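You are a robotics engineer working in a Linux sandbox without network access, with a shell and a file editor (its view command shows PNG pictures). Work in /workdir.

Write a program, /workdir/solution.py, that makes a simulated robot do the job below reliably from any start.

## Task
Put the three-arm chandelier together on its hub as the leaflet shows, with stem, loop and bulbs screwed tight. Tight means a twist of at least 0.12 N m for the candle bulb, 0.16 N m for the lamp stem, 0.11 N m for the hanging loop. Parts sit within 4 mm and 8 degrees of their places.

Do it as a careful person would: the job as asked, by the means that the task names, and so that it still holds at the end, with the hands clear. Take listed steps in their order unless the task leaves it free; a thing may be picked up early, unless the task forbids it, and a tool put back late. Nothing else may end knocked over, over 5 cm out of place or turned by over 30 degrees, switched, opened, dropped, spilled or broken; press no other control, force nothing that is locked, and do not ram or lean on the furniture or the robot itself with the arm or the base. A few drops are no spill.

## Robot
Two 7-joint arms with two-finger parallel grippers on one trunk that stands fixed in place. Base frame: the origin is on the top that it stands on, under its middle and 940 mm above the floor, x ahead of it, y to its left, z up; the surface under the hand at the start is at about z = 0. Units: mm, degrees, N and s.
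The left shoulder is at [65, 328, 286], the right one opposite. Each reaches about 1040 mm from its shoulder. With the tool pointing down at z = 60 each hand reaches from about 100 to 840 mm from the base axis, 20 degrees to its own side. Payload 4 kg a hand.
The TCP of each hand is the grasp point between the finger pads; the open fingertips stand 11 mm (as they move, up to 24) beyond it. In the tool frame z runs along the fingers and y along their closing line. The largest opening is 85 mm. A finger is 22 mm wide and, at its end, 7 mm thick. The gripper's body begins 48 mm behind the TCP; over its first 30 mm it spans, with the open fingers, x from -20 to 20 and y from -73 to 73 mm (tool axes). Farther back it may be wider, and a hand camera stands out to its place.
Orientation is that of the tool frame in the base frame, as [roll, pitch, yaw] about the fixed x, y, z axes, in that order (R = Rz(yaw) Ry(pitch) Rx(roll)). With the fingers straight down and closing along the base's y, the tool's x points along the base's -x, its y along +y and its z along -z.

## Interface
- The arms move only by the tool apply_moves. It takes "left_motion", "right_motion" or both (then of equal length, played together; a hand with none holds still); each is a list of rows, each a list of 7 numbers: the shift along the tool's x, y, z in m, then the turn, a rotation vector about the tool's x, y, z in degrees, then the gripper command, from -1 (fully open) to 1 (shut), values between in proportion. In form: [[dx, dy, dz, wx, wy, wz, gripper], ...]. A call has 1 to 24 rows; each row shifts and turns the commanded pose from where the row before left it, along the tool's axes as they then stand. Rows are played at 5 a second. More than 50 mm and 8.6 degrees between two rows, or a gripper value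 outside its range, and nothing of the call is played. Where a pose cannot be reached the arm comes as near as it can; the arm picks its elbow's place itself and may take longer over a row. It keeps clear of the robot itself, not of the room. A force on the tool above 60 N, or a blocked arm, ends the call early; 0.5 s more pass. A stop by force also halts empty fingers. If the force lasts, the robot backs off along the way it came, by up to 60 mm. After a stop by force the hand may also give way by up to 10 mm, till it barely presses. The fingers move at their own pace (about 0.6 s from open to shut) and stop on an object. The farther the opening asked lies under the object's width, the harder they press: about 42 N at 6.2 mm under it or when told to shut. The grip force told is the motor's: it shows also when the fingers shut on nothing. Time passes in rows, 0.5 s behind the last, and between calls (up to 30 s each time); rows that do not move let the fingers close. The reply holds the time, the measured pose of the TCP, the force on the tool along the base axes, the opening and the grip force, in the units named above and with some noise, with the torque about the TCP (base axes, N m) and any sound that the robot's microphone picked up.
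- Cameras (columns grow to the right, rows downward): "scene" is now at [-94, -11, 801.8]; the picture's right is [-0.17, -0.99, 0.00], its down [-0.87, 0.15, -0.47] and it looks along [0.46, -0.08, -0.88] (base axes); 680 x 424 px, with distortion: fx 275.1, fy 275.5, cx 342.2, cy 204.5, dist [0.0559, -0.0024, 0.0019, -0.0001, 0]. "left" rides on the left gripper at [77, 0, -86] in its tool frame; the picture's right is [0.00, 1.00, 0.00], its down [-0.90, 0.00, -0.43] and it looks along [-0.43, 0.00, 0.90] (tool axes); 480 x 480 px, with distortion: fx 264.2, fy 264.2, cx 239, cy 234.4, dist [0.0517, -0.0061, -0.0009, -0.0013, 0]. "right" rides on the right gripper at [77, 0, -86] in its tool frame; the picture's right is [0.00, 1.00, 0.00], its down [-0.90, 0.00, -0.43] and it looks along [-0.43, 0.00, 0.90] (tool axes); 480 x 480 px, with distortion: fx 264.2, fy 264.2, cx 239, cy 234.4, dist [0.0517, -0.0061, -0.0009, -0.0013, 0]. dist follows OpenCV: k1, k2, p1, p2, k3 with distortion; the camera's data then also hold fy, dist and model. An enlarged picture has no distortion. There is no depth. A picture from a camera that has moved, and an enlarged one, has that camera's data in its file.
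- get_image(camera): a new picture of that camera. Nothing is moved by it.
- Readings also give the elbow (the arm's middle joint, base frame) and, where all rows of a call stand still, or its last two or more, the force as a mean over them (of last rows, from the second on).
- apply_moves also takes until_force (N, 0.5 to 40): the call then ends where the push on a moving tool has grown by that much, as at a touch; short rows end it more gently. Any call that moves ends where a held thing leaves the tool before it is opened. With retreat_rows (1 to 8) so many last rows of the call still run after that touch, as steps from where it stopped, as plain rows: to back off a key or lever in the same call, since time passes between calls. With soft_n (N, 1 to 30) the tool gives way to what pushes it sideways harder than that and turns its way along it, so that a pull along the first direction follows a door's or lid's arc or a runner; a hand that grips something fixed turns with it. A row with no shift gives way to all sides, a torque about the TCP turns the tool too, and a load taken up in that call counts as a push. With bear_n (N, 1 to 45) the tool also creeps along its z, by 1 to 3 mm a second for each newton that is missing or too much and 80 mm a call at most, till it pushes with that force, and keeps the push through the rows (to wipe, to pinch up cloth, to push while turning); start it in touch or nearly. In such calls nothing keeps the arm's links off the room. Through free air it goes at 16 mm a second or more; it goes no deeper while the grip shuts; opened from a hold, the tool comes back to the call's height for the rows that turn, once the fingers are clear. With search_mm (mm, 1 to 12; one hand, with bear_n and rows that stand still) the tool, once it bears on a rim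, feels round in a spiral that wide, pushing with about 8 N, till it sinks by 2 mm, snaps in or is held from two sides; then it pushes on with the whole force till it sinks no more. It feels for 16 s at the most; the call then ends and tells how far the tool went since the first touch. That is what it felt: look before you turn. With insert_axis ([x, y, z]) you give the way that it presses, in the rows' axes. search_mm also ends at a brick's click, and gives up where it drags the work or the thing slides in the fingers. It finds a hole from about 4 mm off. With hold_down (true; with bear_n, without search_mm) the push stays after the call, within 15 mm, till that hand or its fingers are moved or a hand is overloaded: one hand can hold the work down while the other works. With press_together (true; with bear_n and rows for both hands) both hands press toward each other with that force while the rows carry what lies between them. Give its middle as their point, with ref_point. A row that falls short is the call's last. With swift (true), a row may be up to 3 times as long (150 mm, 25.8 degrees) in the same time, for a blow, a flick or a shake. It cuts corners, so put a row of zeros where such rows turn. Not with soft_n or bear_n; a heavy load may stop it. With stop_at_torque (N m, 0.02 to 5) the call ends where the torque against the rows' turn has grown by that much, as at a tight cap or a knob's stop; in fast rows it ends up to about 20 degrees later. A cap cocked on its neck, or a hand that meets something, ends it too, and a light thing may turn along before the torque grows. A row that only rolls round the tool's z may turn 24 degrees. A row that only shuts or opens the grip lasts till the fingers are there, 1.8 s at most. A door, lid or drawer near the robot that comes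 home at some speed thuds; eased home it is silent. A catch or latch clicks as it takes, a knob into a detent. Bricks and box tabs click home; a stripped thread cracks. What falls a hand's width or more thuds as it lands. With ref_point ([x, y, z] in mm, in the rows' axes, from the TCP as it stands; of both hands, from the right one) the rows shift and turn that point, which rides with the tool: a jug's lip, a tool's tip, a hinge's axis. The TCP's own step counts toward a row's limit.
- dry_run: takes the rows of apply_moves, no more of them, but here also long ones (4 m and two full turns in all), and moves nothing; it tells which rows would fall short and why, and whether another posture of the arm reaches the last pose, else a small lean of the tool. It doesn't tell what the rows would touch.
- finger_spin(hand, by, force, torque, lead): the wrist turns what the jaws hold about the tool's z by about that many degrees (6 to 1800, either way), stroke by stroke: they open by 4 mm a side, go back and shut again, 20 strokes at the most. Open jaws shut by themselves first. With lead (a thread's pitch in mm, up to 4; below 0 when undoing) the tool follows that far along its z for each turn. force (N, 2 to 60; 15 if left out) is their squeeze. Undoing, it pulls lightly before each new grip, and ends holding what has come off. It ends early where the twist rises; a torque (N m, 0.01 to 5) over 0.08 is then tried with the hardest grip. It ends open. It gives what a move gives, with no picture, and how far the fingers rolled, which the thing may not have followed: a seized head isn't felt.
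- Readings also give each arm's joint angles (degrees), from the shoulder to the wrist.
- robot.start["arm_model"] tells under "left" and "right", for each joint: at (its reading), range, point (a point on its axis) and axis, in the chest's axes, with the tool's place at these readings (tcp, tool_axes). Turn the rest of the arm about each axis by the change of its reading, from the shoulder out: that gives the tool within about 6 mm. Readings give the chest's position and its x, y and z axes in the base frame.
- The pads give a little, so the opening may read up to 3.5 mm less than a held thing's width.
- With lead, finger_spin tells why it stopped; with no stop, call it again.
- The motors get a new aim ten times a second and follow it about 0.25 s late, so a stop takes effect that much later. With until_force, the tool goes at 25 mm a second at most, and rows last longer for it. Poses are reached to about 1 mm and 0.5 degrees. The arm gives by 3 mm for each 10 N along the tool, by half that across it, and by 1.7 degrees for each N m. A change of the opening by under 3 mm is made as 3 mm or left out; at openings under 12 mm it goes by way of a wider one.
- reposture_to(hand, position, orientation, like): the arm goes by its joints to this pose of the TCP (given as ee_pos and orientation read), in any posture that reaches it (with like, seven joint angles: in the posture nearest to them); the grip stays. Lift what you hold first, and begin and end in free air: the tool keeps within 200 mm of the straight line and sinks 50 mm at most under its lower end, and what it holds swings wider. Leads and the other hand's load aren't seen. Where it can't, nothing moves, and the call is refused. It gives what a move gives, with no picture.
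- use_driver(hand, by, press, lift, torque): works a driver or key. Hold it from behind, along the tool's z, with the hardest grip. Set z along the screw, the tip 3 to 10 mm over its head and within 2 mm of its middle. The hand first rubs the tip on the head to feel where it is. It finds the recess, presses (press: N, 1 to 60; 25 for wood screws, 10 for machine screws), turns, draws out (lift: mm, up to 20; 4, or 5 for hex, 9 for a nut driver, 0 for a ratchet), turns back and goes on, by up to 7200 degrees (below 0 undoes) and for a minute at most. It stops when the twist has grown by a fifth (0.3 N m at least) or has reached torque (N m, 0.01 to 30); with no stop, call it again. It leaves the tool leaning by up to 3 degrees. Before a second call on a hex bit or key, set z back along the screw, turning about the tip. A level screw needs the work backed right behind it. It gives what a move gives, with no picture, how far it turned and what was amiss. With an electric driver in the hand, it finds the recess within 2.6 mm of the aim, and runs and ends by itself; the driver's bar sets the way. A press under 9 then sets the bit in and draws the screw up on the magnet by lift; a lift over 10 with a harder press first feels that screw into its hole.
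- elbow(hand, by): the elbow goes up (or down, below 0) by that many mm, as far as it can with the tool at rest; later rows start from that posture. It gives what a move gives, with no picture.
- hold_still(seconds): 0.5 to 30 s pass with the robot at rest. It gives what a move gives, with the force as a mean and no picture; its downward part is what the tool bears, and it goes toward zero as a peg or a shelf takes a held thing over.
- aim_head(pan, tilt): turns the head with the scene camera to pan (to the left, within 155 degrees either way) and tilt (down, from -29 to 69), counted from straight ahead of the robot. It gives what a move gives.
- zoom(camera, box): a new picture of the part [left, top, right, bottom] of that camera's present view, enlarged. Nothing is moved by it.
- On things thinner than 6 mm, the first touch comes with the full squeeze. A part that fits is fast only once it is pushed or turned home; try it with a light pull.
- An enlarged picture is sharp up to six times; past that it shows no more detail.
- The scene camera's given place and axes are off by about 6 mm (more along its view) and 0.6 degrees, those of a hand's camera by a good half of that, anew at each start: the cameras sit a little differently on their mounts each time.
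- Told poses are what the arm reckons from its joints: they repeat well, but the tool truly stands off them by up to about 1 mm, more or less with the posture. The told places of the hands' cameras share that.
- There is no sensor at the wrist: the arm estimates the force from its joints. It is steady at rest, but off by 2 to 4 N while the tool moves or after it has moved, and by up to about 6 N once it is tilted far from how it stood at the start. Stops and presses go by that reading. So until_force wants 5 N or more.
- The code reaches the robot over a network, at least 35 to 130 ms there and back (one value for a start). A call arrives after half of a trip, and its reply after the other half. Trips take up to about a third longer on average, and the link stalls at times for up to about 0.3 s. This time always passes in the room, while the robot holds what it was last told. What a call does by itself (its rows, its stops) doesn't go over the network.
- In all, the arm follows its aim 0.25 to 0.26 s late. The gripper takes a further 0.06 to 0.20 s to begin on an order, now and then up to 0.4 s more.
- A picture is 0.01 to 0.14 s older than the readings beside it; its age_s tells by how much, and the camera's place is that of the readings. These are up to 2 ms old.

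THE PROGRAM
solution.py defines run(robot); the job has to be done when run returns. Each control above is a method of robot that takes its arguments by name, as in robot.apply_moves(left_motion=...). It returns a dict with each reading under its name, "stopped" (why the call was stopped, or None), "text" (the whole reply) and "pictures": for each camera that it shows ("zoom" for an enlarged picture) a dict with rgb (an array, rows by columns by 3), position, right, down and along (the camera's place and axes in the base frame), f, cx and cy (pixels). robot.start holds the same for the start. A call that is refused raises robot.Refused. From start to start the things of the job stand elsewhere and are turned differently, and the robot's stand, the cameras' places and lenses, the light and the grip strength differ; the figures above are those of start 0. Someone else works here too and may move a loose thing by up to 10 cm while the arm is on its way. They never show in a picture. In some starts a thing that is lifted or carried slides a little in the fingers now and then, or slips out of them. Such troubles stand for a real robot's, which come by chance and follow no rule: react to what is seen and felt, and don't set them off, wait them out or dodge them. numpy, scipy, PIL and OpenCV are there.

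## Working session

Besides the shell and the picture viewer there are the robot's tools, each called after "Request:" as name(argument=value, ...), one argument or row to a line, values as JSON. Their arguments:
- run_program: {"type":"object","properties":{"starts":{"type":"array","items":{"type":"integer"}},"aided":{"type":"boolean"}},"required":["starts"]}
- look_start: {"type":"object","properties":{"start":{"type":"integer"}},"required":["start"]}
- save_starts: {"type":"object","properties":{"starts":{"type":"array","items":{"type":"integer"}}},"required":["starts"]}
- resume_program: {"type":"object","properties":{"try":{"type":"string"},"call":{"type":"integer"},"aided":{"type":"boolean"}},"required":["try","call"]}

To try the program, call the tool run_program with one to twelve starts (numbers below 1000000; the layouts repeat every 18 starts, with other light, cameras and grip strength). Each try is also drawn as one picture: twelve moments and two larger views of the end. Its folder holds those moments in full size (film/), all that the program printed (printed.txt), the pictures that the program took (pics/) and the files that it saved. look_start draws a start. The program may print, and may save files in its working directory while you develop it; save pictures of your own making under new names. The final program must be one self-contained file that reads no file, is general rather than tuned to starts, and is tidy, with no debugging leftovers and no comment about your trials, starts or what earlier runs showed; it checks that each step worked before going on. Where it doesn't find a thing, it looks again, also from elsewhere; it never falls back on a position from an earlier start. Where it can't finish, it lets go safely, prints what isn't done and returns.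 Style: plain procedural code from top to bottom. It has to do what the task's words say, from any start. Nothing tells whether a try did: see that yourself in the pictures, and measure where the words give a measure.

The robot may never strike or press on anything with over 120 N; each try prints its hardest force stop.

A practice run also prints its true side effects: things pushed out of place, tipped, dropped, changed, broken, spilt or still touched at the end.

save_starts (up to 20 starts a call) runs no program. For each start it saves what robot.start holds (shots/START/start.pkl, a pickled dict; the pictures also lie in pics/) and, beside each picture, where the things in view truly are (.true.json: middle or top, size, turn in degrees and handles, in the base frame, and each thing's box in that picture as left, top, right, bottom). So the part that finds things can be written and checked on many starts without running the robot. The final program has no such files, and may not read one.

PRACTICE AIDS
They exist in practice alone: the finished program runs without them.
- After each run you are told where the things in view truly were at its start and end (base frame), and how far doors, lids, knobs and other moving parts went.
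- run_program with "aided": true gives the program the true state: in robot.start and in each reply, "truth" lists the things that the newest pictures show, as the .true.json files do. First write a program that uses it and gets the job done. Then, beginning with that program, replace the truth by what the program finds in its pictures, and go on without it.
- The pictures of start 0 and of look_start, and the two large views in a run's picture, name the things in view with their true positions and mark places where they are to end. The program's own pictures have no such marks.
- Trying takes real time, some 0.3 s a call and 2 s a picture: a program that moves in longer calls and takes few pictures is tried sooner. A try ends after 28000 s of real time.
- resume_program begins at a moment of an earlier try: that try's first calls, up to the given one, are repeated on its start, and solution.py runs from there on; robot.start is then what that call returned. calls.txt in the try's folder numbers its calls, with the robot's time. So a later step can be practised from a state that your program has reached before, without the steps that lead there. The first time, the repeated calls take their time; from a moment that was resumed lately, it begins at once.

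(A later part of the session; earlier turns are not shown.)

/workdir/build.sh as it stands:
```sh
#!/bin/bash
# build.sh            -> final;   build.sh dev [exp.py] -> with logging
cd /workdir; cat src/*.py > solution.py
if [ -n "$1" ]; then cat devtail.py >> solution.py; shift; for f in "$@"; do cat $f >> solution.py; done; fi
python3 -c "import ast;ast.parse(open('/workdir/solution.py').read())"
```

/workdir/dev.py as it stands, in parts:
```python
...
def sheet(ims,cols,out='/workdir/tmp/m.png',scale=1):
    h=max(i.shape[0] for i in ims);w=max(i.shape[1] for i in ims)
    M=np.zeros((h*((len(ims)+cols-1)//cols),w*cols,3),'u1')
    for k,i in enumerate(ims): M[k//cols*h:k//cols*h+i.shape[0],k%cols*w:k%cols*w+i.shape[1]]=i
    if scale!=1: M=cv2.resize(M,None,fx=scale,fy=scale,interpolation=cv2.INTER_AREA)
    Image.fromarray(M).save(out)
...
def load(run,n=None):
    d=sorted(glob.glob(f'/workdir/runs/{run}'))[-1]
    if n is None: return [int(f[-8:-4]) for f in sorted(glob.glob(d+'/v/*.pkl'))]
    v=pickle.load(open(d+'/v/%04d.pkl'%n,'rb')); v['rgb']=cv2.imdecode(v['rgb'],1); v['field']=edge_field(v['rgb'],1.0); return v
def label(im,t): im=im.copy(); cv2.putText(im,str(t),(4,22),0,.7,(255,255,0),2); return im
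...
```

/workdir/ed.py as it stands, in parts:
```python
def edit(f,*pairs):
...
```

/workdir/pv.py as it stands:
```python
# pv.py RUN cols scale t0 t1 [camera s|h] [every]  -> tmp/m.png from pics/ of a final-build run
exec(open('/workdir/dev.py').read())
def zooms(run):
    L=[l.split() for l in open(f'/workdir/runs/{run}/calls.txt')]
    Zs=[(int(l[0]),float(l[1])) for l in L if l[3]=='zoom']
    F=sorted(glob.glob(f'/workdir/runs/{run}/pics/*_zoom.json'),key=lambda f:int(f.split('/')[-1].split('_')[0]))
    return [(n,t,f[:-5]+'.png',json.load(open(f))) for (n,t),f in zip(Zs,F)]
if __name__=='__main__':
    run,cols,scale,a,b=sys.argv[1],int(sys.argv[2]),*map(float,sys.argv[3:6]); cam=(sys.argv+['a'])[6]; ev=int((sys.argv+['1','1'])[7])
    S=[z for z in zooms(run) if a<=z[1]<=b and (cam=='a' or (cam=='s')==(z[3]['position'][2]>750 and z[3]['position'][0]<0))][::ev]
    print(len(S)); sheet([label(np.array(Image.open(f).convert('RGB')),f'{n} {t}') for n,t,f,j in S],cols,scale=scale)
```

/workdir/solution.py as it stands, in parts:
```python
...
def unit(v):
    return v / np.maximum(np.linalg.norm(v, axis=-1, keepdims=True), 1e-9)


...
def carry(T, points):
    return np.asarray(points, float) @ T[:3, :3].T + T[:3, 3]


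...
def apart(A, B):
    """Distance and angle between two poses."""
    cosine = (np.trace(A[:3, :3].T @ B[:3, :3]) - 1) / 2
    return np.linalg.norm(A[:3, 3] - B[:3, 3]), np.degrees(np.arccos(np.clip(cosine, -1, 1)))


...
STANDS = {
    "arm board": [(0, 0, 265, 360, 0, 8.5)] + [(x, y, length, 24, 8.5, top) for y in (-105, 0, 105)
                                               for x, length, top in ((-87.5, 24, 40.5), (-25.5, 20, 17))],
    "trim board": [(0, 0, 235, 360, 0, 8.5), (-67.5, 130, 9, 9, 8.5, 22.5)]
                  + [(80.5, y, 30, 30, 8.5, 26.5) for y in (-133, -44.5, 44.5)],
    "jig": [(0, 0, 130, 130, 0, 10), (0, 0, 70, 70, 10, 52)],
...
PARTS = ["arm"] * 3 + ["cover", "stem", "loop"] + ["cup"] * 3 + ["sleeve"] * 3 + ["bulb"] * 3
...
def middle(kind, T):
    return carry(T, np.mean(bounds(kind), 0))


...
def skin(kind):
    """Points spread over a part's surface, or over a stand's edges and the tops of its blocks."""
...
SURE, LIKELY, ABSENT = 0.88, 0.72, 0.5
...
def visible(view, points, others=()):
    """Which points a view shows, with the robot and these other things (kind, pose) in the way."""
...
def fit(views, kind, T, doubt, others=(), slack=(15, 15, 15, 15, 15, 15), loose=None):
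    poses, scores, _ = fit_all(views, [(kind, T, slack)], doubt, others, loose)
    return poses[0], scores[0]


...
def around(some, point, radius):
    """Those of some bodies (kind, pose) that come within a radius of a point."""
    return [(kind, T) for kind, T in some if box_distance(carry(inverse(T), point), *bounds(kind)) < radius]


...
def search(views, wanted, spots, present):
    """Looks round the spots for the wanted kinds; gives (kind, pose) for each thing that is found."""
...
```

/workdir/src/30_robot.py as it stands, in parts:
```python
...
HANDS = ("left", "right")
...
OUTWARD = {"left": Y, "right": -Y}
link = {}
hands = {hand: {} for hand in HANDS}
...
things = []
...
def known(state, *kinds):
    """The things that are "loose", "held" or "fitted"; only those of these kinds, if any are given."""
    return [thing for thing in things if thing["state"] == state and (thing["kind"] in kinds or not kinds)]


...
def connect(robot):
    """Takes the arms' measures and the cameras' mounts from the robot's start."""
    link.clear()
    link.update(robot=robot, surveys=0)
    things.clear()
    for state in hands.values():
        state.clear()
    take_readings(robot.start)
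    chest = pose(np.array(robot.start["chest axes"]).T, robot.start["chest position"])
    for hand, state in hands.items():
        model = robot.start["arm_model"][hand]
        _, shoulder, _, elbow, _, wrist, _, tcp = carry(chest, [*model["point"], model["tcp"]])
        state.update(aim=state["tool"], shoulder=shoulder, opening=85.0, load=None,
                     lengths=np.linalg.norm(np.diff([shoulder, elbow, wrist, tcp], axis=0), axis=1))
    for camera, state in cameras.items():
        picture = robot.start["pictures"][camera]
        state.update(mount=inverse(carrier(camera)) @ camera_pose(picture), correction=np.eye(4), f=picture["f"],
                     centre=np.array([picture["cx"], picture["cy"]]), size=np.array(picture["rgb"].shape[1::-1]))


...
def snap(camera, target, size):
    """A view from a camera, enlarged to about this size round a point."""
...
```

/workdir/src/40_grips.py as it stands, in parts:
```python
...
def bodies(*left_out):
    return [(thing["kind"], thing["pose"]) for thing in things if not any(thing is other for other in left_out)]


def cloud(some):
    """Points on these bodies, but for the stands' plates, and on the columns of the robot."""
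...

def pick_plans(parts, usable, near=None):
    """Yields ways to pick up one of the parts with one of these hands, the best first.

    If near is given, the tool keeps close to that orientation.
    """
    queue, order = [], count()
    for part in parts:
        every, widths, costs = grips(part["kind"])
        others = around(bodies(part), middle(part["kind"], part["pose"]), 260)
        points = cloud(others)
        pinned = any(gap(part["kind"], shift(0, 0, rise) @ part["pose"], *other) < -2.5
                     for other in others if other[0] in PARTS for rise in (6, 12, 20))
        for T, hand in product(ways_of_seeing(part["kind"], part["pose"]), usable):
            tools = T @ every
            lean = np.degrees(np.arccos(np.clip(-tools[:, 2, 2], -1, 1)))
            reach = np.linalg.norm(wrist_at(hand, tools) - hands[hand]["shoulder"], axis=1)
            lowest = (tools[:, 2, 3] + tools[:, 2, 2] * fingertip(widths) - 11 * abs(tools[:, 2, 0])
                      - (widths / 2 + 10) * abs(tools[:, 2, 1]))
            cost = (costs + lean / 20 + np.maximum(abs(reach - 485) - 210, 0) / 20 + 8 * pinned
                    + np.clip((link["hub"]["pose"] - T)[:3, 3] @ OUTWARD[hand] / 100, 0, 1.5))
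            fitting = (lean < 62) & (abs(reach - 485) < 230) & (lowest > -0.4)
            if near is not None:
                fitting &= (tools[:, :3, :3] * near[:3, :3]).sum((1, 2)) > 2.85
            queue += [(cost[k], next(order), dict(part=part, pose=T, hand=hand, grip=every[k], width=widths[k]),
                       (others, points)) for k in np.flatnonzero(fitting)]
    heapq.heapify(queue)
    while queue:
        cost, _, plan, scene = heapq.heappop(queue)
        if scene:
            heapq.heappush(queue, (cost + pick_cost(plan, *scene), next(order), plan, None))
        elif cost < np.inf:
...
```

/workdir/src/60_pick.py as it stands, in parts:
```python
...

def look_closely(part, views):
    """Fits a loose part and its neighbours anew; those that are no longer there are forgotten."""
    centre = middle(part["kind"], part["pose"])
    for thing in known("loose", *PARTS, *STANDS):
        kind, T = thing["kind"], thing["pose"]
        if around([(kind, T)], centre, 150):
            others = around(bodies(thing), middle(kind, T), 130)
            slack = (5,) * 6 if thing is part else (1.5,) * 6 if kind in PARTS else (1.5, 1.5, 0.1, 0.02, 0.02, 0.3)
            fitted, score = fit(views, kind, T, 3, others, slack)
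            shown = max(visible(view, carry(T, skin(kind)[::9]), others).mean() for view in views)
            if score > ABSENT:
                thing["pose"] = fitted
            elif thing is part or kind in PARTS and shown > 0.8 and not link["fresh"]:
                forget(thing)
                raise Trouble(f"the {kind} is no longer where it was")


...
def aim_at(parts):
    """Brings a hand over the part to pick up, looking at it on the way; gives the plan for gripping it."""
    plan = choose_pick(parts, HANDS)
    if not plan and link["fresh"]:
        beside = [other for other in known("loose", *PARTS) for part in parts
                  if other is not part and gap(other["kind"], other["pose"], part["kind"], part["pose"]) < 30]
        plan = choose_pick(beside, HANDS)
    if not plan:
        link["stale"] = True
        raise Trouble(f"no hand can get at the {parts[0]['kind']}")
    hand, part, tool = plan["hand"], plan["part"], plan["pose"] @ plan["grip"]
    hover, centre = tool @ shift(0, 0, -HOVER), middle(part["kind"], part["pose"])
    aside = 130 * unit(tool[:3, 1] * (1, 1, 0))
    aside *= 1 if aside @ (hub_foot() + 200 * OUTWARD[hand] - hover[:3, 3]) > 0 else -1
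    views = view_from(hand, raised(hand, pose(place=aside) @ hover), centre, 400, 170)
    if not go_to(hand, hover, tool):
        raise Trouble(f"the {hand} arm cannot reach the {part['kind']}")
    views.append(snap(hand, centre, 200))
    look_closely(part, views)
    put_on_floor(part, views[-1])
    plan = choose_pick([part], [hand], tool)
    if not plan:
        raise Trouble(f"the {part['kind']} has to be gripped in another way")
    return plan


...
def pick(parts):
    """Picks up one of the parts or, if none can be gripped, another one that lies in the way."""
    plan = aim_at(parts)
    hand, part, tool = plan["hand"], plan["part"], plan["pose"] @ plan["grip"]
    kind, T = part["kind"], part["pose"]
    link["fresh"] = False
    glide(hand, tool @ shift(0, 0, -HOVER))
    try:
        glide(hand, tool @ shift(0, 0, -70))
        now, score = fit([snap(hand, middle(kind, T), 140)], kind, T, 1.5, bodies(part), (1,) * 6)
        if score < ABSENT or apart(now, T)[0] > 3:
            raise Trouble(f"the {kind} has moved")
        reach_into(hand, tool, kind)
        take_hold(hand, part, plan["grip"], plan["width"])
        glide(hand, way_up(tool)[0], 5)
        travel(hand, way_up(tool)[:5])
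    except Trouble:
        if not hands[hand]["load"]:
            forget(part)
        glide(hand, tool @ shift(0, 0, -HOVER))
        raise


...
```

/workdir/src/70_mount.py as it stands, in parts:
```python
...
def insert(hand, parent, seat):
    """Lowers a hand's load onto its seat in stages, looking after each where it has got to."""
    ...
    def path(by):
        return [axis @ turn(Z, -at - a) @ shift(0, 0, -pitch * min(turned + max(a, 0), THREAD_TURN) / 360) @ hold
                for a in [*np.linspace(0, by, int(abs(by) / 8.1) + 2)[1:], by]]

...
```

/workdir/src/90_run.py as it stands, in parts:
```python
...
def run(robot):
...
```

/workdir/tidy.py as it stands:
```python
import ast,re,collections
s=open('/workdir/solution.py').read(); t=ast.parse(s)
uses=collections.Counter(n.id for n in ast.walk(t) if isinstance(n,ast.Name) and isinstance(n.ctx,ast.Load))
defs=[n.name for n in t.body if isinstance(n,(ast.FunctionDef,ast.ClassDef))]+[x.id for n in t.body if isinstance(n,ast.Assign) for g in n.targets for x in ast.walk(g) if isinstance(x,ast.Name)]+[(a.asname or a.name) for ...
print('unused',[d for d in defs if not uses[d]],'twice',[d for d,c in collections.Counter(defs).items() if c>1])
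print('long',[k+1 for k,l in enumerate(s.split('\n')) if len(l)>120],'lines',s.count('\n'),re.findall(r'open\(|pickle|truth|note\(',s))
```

View /workdir/tmp/m.png

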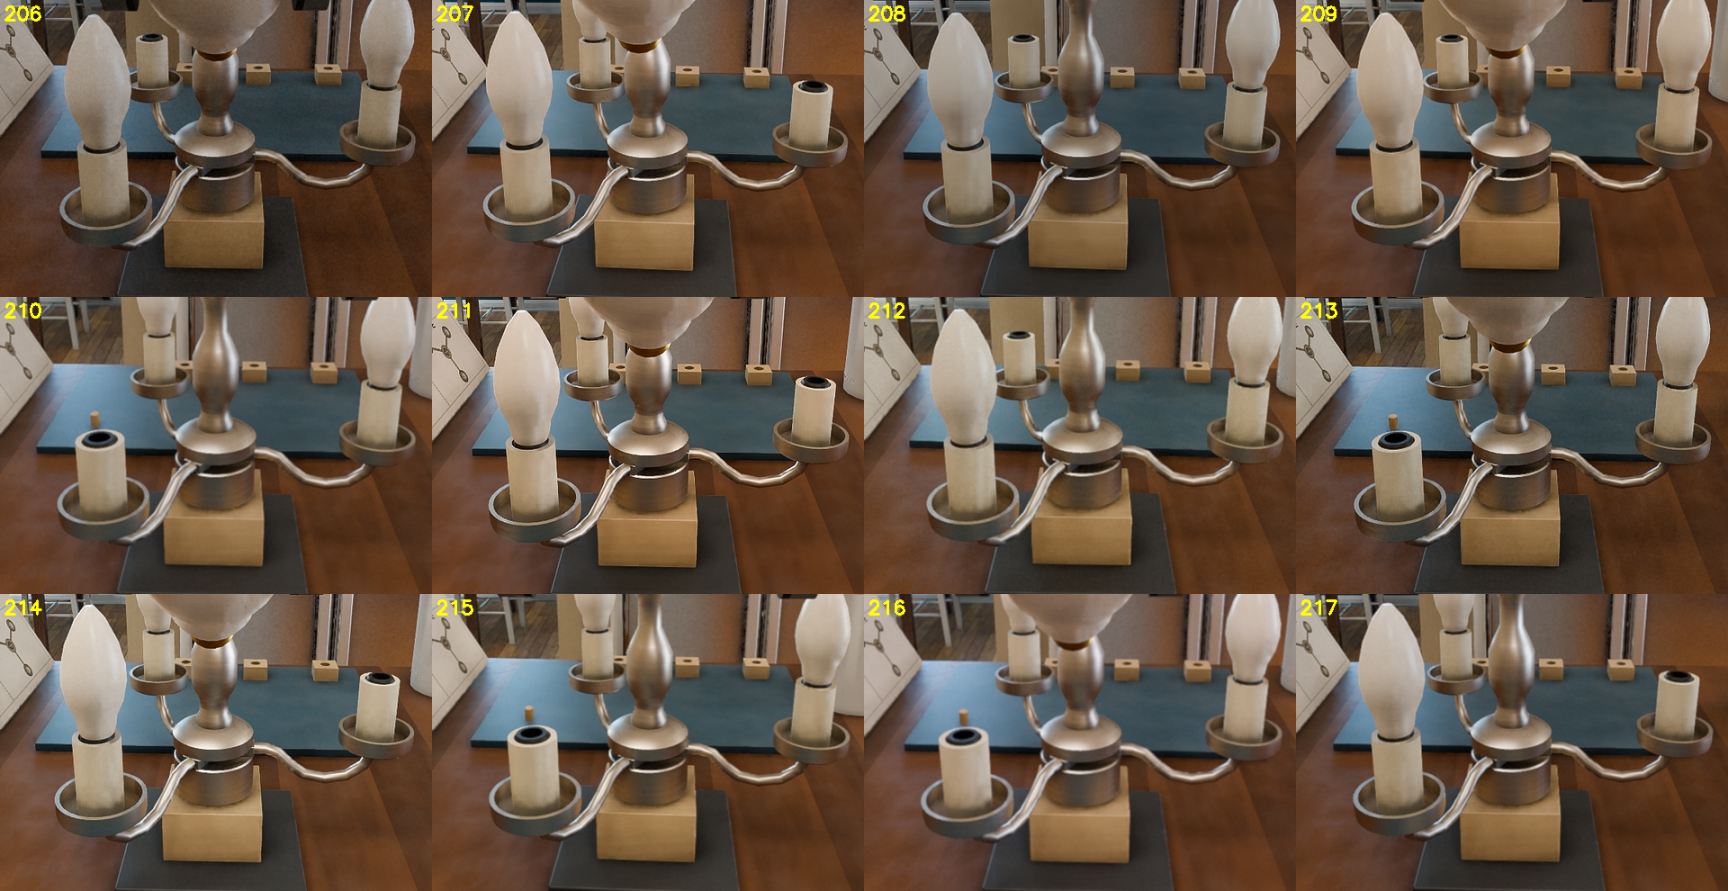

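```bash
cd /workdir && python3 - <<'E'
import sys; sys.path.insert(0,'/workdir')
from pv import *
Zs={z[0]:z for z in zooms('040_start208')}
ns=[n for a,b in((1000,1007),(1076,1082),(1148,1155),(1223,1229)) for n in [n for n in Zs if a<=n<=b][-2:]]
print(ns)
sheet([label(np.array(Image.open(Zs[n][2]).convert('RGB')),n) for n in ns],4,scale=0.7)
E
```

```text
[1001, 1005, 1077, 1081, 1150, 1154, 1224, 1228]
```

View /workdir/tmp/m.png

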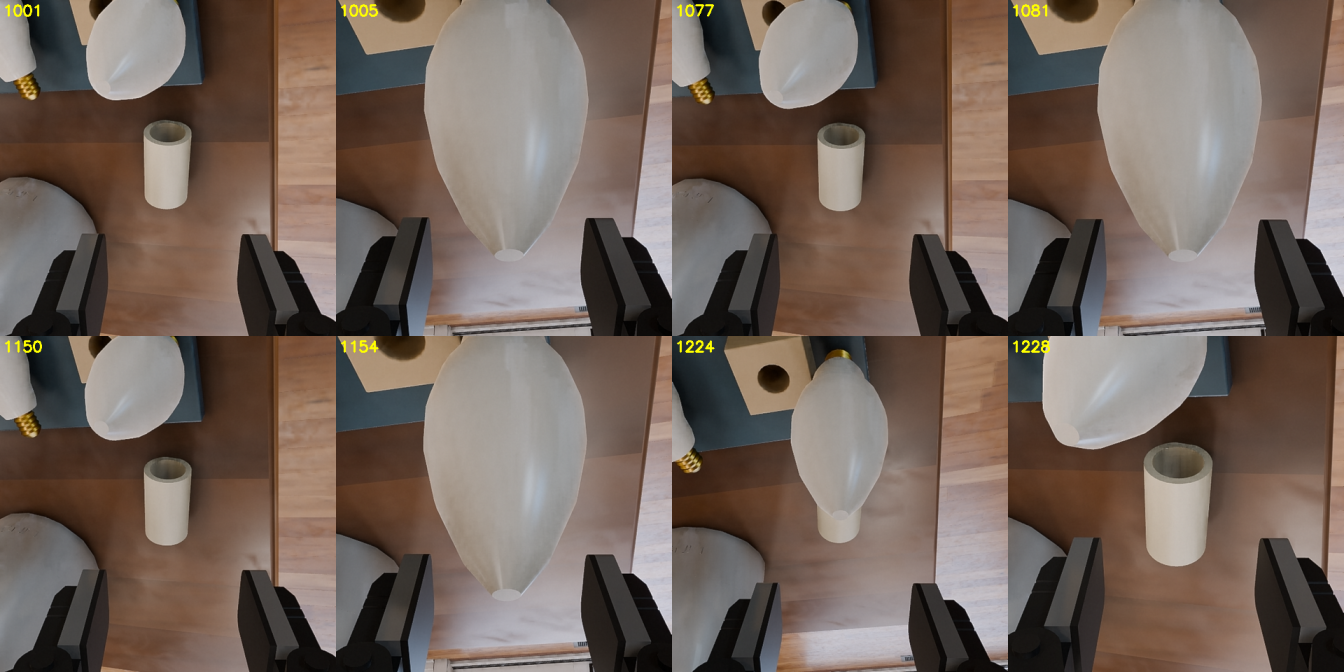

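```bash
cd /workdir && python3 - <<'E'
import sys,re; sys.path.insert(0,'/workdir')
from pv import *
ims=[]
for run in('040_start208','040_start216','040_start214'):
    L=[l.split() for l in open(f'runs/{run}/calls.txt')]
    s=''.join({'dry_run':'d','apply_moves':'m','zoom':'z','reposture_to':'R'}[l[3]] for l in L)
    Zs={z[0]:z for z in zooms(run)}
    picks=[(int(L[m.start(1)][0]),len(m[2])) for m in re.finditer(r'zd+mm(z)(m+)d',s)]
    print(run,picks)
E
```

```text
040_start208 [(126, 4), (200, 4), (272, 4), (348, 4), (400, 4), (519, 4), (626, 4), (678, 5), (759, 4), (815, 4), (879, 4), (932, 4), (1005, 1), (1081, 1), (1154, 1), (1228, 4), (1319, 4), (1420, 4), (1539, 4)]
040_start216 [(124, 5), (202, 4), (294, 4), (370, 4), (583, 4), (634, 4), (753, 4), (864, 4), (942, 4), (1002, 4), (1057, 4), (1110, 4), (1161, 4), (1212, 4), (1286, 4), (1403, 4), (1518, 4)]
040_start214 [(124, 4), (197, 4), (267, 4), (341, 4), (397, 4), (515, 4), (631, 4), (682, 4), (735, 4), (788, 4), (839, 1), (915, 4), (973, 4), (1024, 4), (1145, 4), (1262, 4)]
```

```bash
cd /workdir && python3 - <<'E'
import sys,re; sys.path.insert(0,'/workdir')
from pv import *
ims=[]
for run,ns in(('040_start208',(678,759,879)),('040_start216',(864,942,1057)),('040_start214',(835,839))):
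    Zs={z[0]:z for z in zooms(run)}
    ims+=[label(np.array(Image.open(Zs[n][2]).convert('RGB')),f'{run[9:]}:{n}') for n in ns]
sheet(ims,4,scale=0.7)
E
sed -n '677,684p' runs/040_start208/calls.txt | tr '\n' ';'; sed -n '863,869p' runs/040_start216/calls.txt | tr '\n' ';'
```

```text
677 879.1 s apply_moves;678 879.1 s zoom;679 882.8 s apply_moves;680 883.8 s apply_moves;681 885.1 s apply_moves;682 886.1 s apply_moves;683 887.8 s apply_moves;684 887.9 s dry_run;863 1053.6 s apply_moves;864 1053.7 s zoom;865 1057.6 s apply_moves;866 1059.2 s apply_moves;867 1060.6 s apply_moves;868 1062.4 s apply_moves;869 1062.5 s dry_run;
```

View /workdir/tmp/m.png

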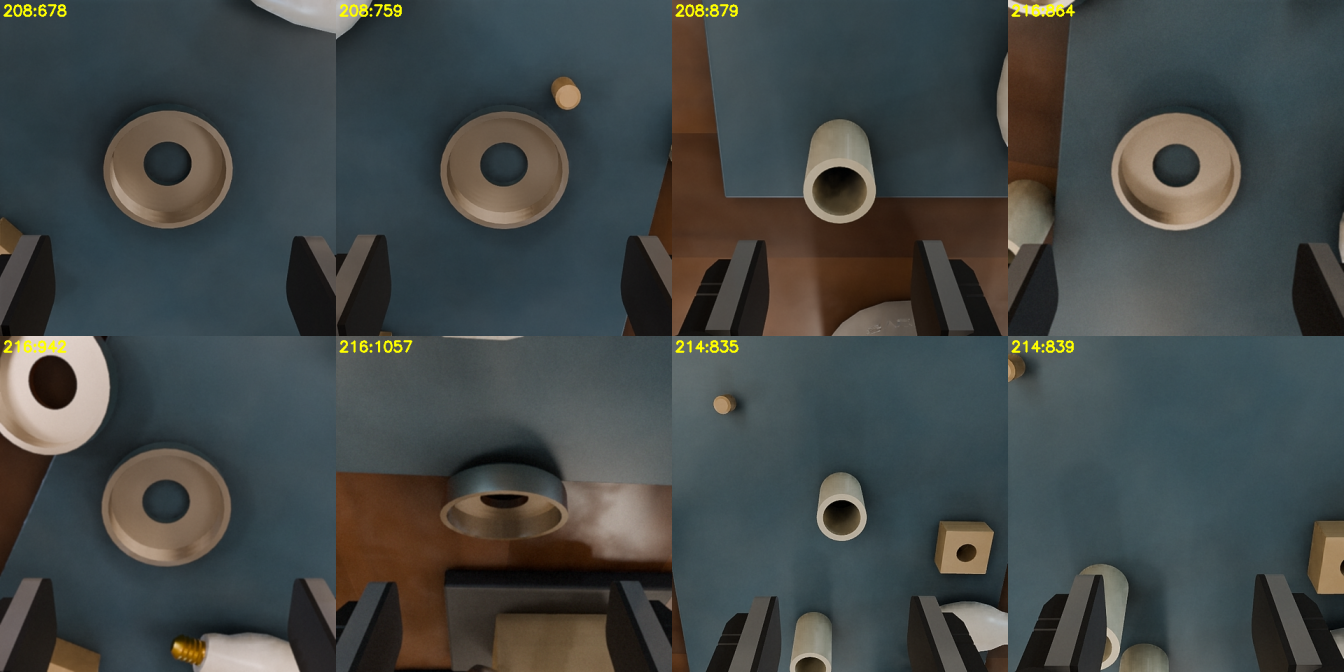

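```bash
cd /workdir && python3 - <<'E'
from ed import edit
edit('src/60_pick.py','''def look_closely(part, views):''','''def share_shown(views, thing):
    """How much of a thing the best of the views would show, with the robot and the other things in the way."""
    points = carry(thing["pose"], skin(thing["kind"])[::9])
    return max(visible(view, points, around(bodies(thing), points.mean(0), 130)).mean() for view in views)


def look_closely(part, views):''',
'''            shown = max(visible(view, carry(T, skin(kind)[::9]), others).mean() for view in views)
''','',
'''kind in PARTS and shown > 0.8 and not link["fresh"]:''','''kind in PARTS and not link["fresh"] and share_shown(views, thing) > 0.8:''',
'''        now, score = fit([snap(hand, middle(kind, T), 140)], kind, T, 1.5, bodies(part), (1,) * 6)
        if score < ABSENT or apart(now, T)[0] > 3:
''','''        views = [snap(hand, middle(kind, T), 140)]
        now, score = fit(views, kind, T, 1.5, bodies(part), (1,) * 6)
        if share_shown(views, part) > 0.5 and (score < ABSENT or apart(now, T)[0] > 3):
''',
'''    aside = 130 * unit(tool[:3, 1] * (1, 1, 0))
''','''    link["tried"].append((centre, tool))
    aside = 130 * unit(tool[:3, 1] * (1, 1, 0))
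''')
edit('src/30_robot.py','link.update(robot=robot, surveys=0)','link.update(robot=robot, surveys=0, tried=[])')
edit('src/40_grips.py','''def pick_plans(parts, usable, near=None):
    """Yields ways to pick up one of the parts with one of these hands, the best first.

    If near is given, the tool keeps close to that orientation.
''','''def turned_like(tools, tool):
    """Which of these poses are turned within about 22 degrees of the given one."""
    return (tools[:, :3, :3] * tool[:3, :3]).sum((1, 2)) > 2.85


def pick_plans(parts, usable, near=None):
    """Yields ways to pick up one of the parts with one of these hands, the best first.

    If near is given, the tool keeps close to that orientation. A way costs more each time that it is tried in vain.
''',
'''        others = around(bodies(part), middle(part["kind"], part["pose"]), 260)
        points = cloud(others)
''','''        centre = middle(part["kind"], part["pose"])
        tried = [tool for place, tool in link["tried"] if np.linalg.norm(place - centre) < 10]
        others = around(bodies(part), centre, 260)
        points = cloud(others)
''',
'''                    + np.clip((link["hub"]["pose"] - T)[:3, 3] @ OUTWARD[hand] / 100, 0, 1.5))
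''','''                    + np.clip((link["hub"]["pose"] - T)[:3, 3] @ OUTWARD[hand] / 100, 0, 1.5)
                    + sum(turned_like(tools, tool) for tool in tried))
''',
'''fitting &= (tools[:, :3, :3] * near[:3, :3]).sum((1, 2)) > 2.85''','''fitting &= turned_like(tools, near)''')
E
./build.sh && python3 tidy.py && diff keep/final_v3.py solution.py | grep -c '^[<>]'
cat > t20.py <<'E'
exec(open('/workdir/dev.py').read())
import re
run='028_start10'; L=open(f'runs/{run}/log.txt').read().split('\n')
for l in L:
    if 'fit pick 1.5' in l:
        n=int(re.match(r'\[(\d+)',l)[1]); v=load(run,n); H,Th,C=v['state']; kind=l.split()[5]
        for h in HANDS: hands[h].update(H[h])
        things[:]=Th; link.update(hub=known('fitted','hub')[0],fresh=True,tried=[])
        link['area']=ConvexHull(np.concatenate([carry(T, skin(k))[:, :2] for k,T in bodies() if k in STANDS])).equations
        m=np.array(re.search(r'/[\d.]+ \[([^\]]*)\]',l)[1].split(),float)
        p=min(known('loose',kind),key=lambda t:np.linalg.norm(middle(kind,t['pose'])-m)); v.setdefault('limbs',np.zeros((0,3)))
        out=[]
        for k in range(3):
            q=next(pick_plans([p],HANDS)); t=q['pose']@q['grip']; out.append('%s %.1f/%.0f'%(q['hand'][0],q['cost'],apart(t,link['tried'][0][1])[1] if k else 0)); link['tried'].append((middle(kind,p['pose']),t))
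        print(n,kind,'shown %.2f'%share_shown([v],p),*out)
E
python3 t20.py
```

```text
unused ['run'] twice []
long [] lines 1816 []
33
129 arm shown 0.97 l 4.9/0 l 5.1/180 l 5.9/0
203 arm shown 0.74 l 6.9/0 l 6.9/180 l 7.1/25
286 arm shown 0.74 l 7.5/0 l 7.5/180 l 8.0/157
395 arm shown 1.00 l 4.5/0 l 4.7/180 l 5.4/90
475 cover shown 1.00 l 1.9/0 l 1.9/180 l 1.9/150
556 cover shown 1.00 l 1.9/0 l 1.9/180 l 1.9/30
611 stem shown 0.99 r 5.6/0 r 5.7/180 r 6.4/30
730 loop shown 1.00 r 3.7/0 r 3.9/180 r 4.7/0
838 cup shown 1.00 r 0.5/0 r 0.5/180 r 0.5/30
906 cup shown 1.00 r 0.4/0 r 0.4/180 r 0.5/30
960 cup shown 1.00 r 2.0/0 r 2.1/105 r 2.1/77
1016 sleeve shown 1.00 l 1.9/0 l 1.9/30 l 1.9/60
1069 sleeve shown 0.97 r 3.6/0 r 4.6/0 r 4.7/180
1142 sleeve shown 1.00 r 8.3/0 r 8.5/180 r 9.3/0
1215 bulb shown 1.00 r 1.6/0 r 1.6/180 r 1.8/30
1312 bulb shown 1.00 r 4.7/0 r 4.9/180 r 5.7/0
1430 bulb shown 1.00 r 5.9/0 l 5.9/176 r 6.7/180
```

```bash
cd /workdir && cp solution.py keep/final_v4.py; rm -rf keep/src_v4; cp -r src keep/src_v4; md5sum solution.py
```

```text
0224a59d736c077ff3fd2093253151a5  solution.py
```

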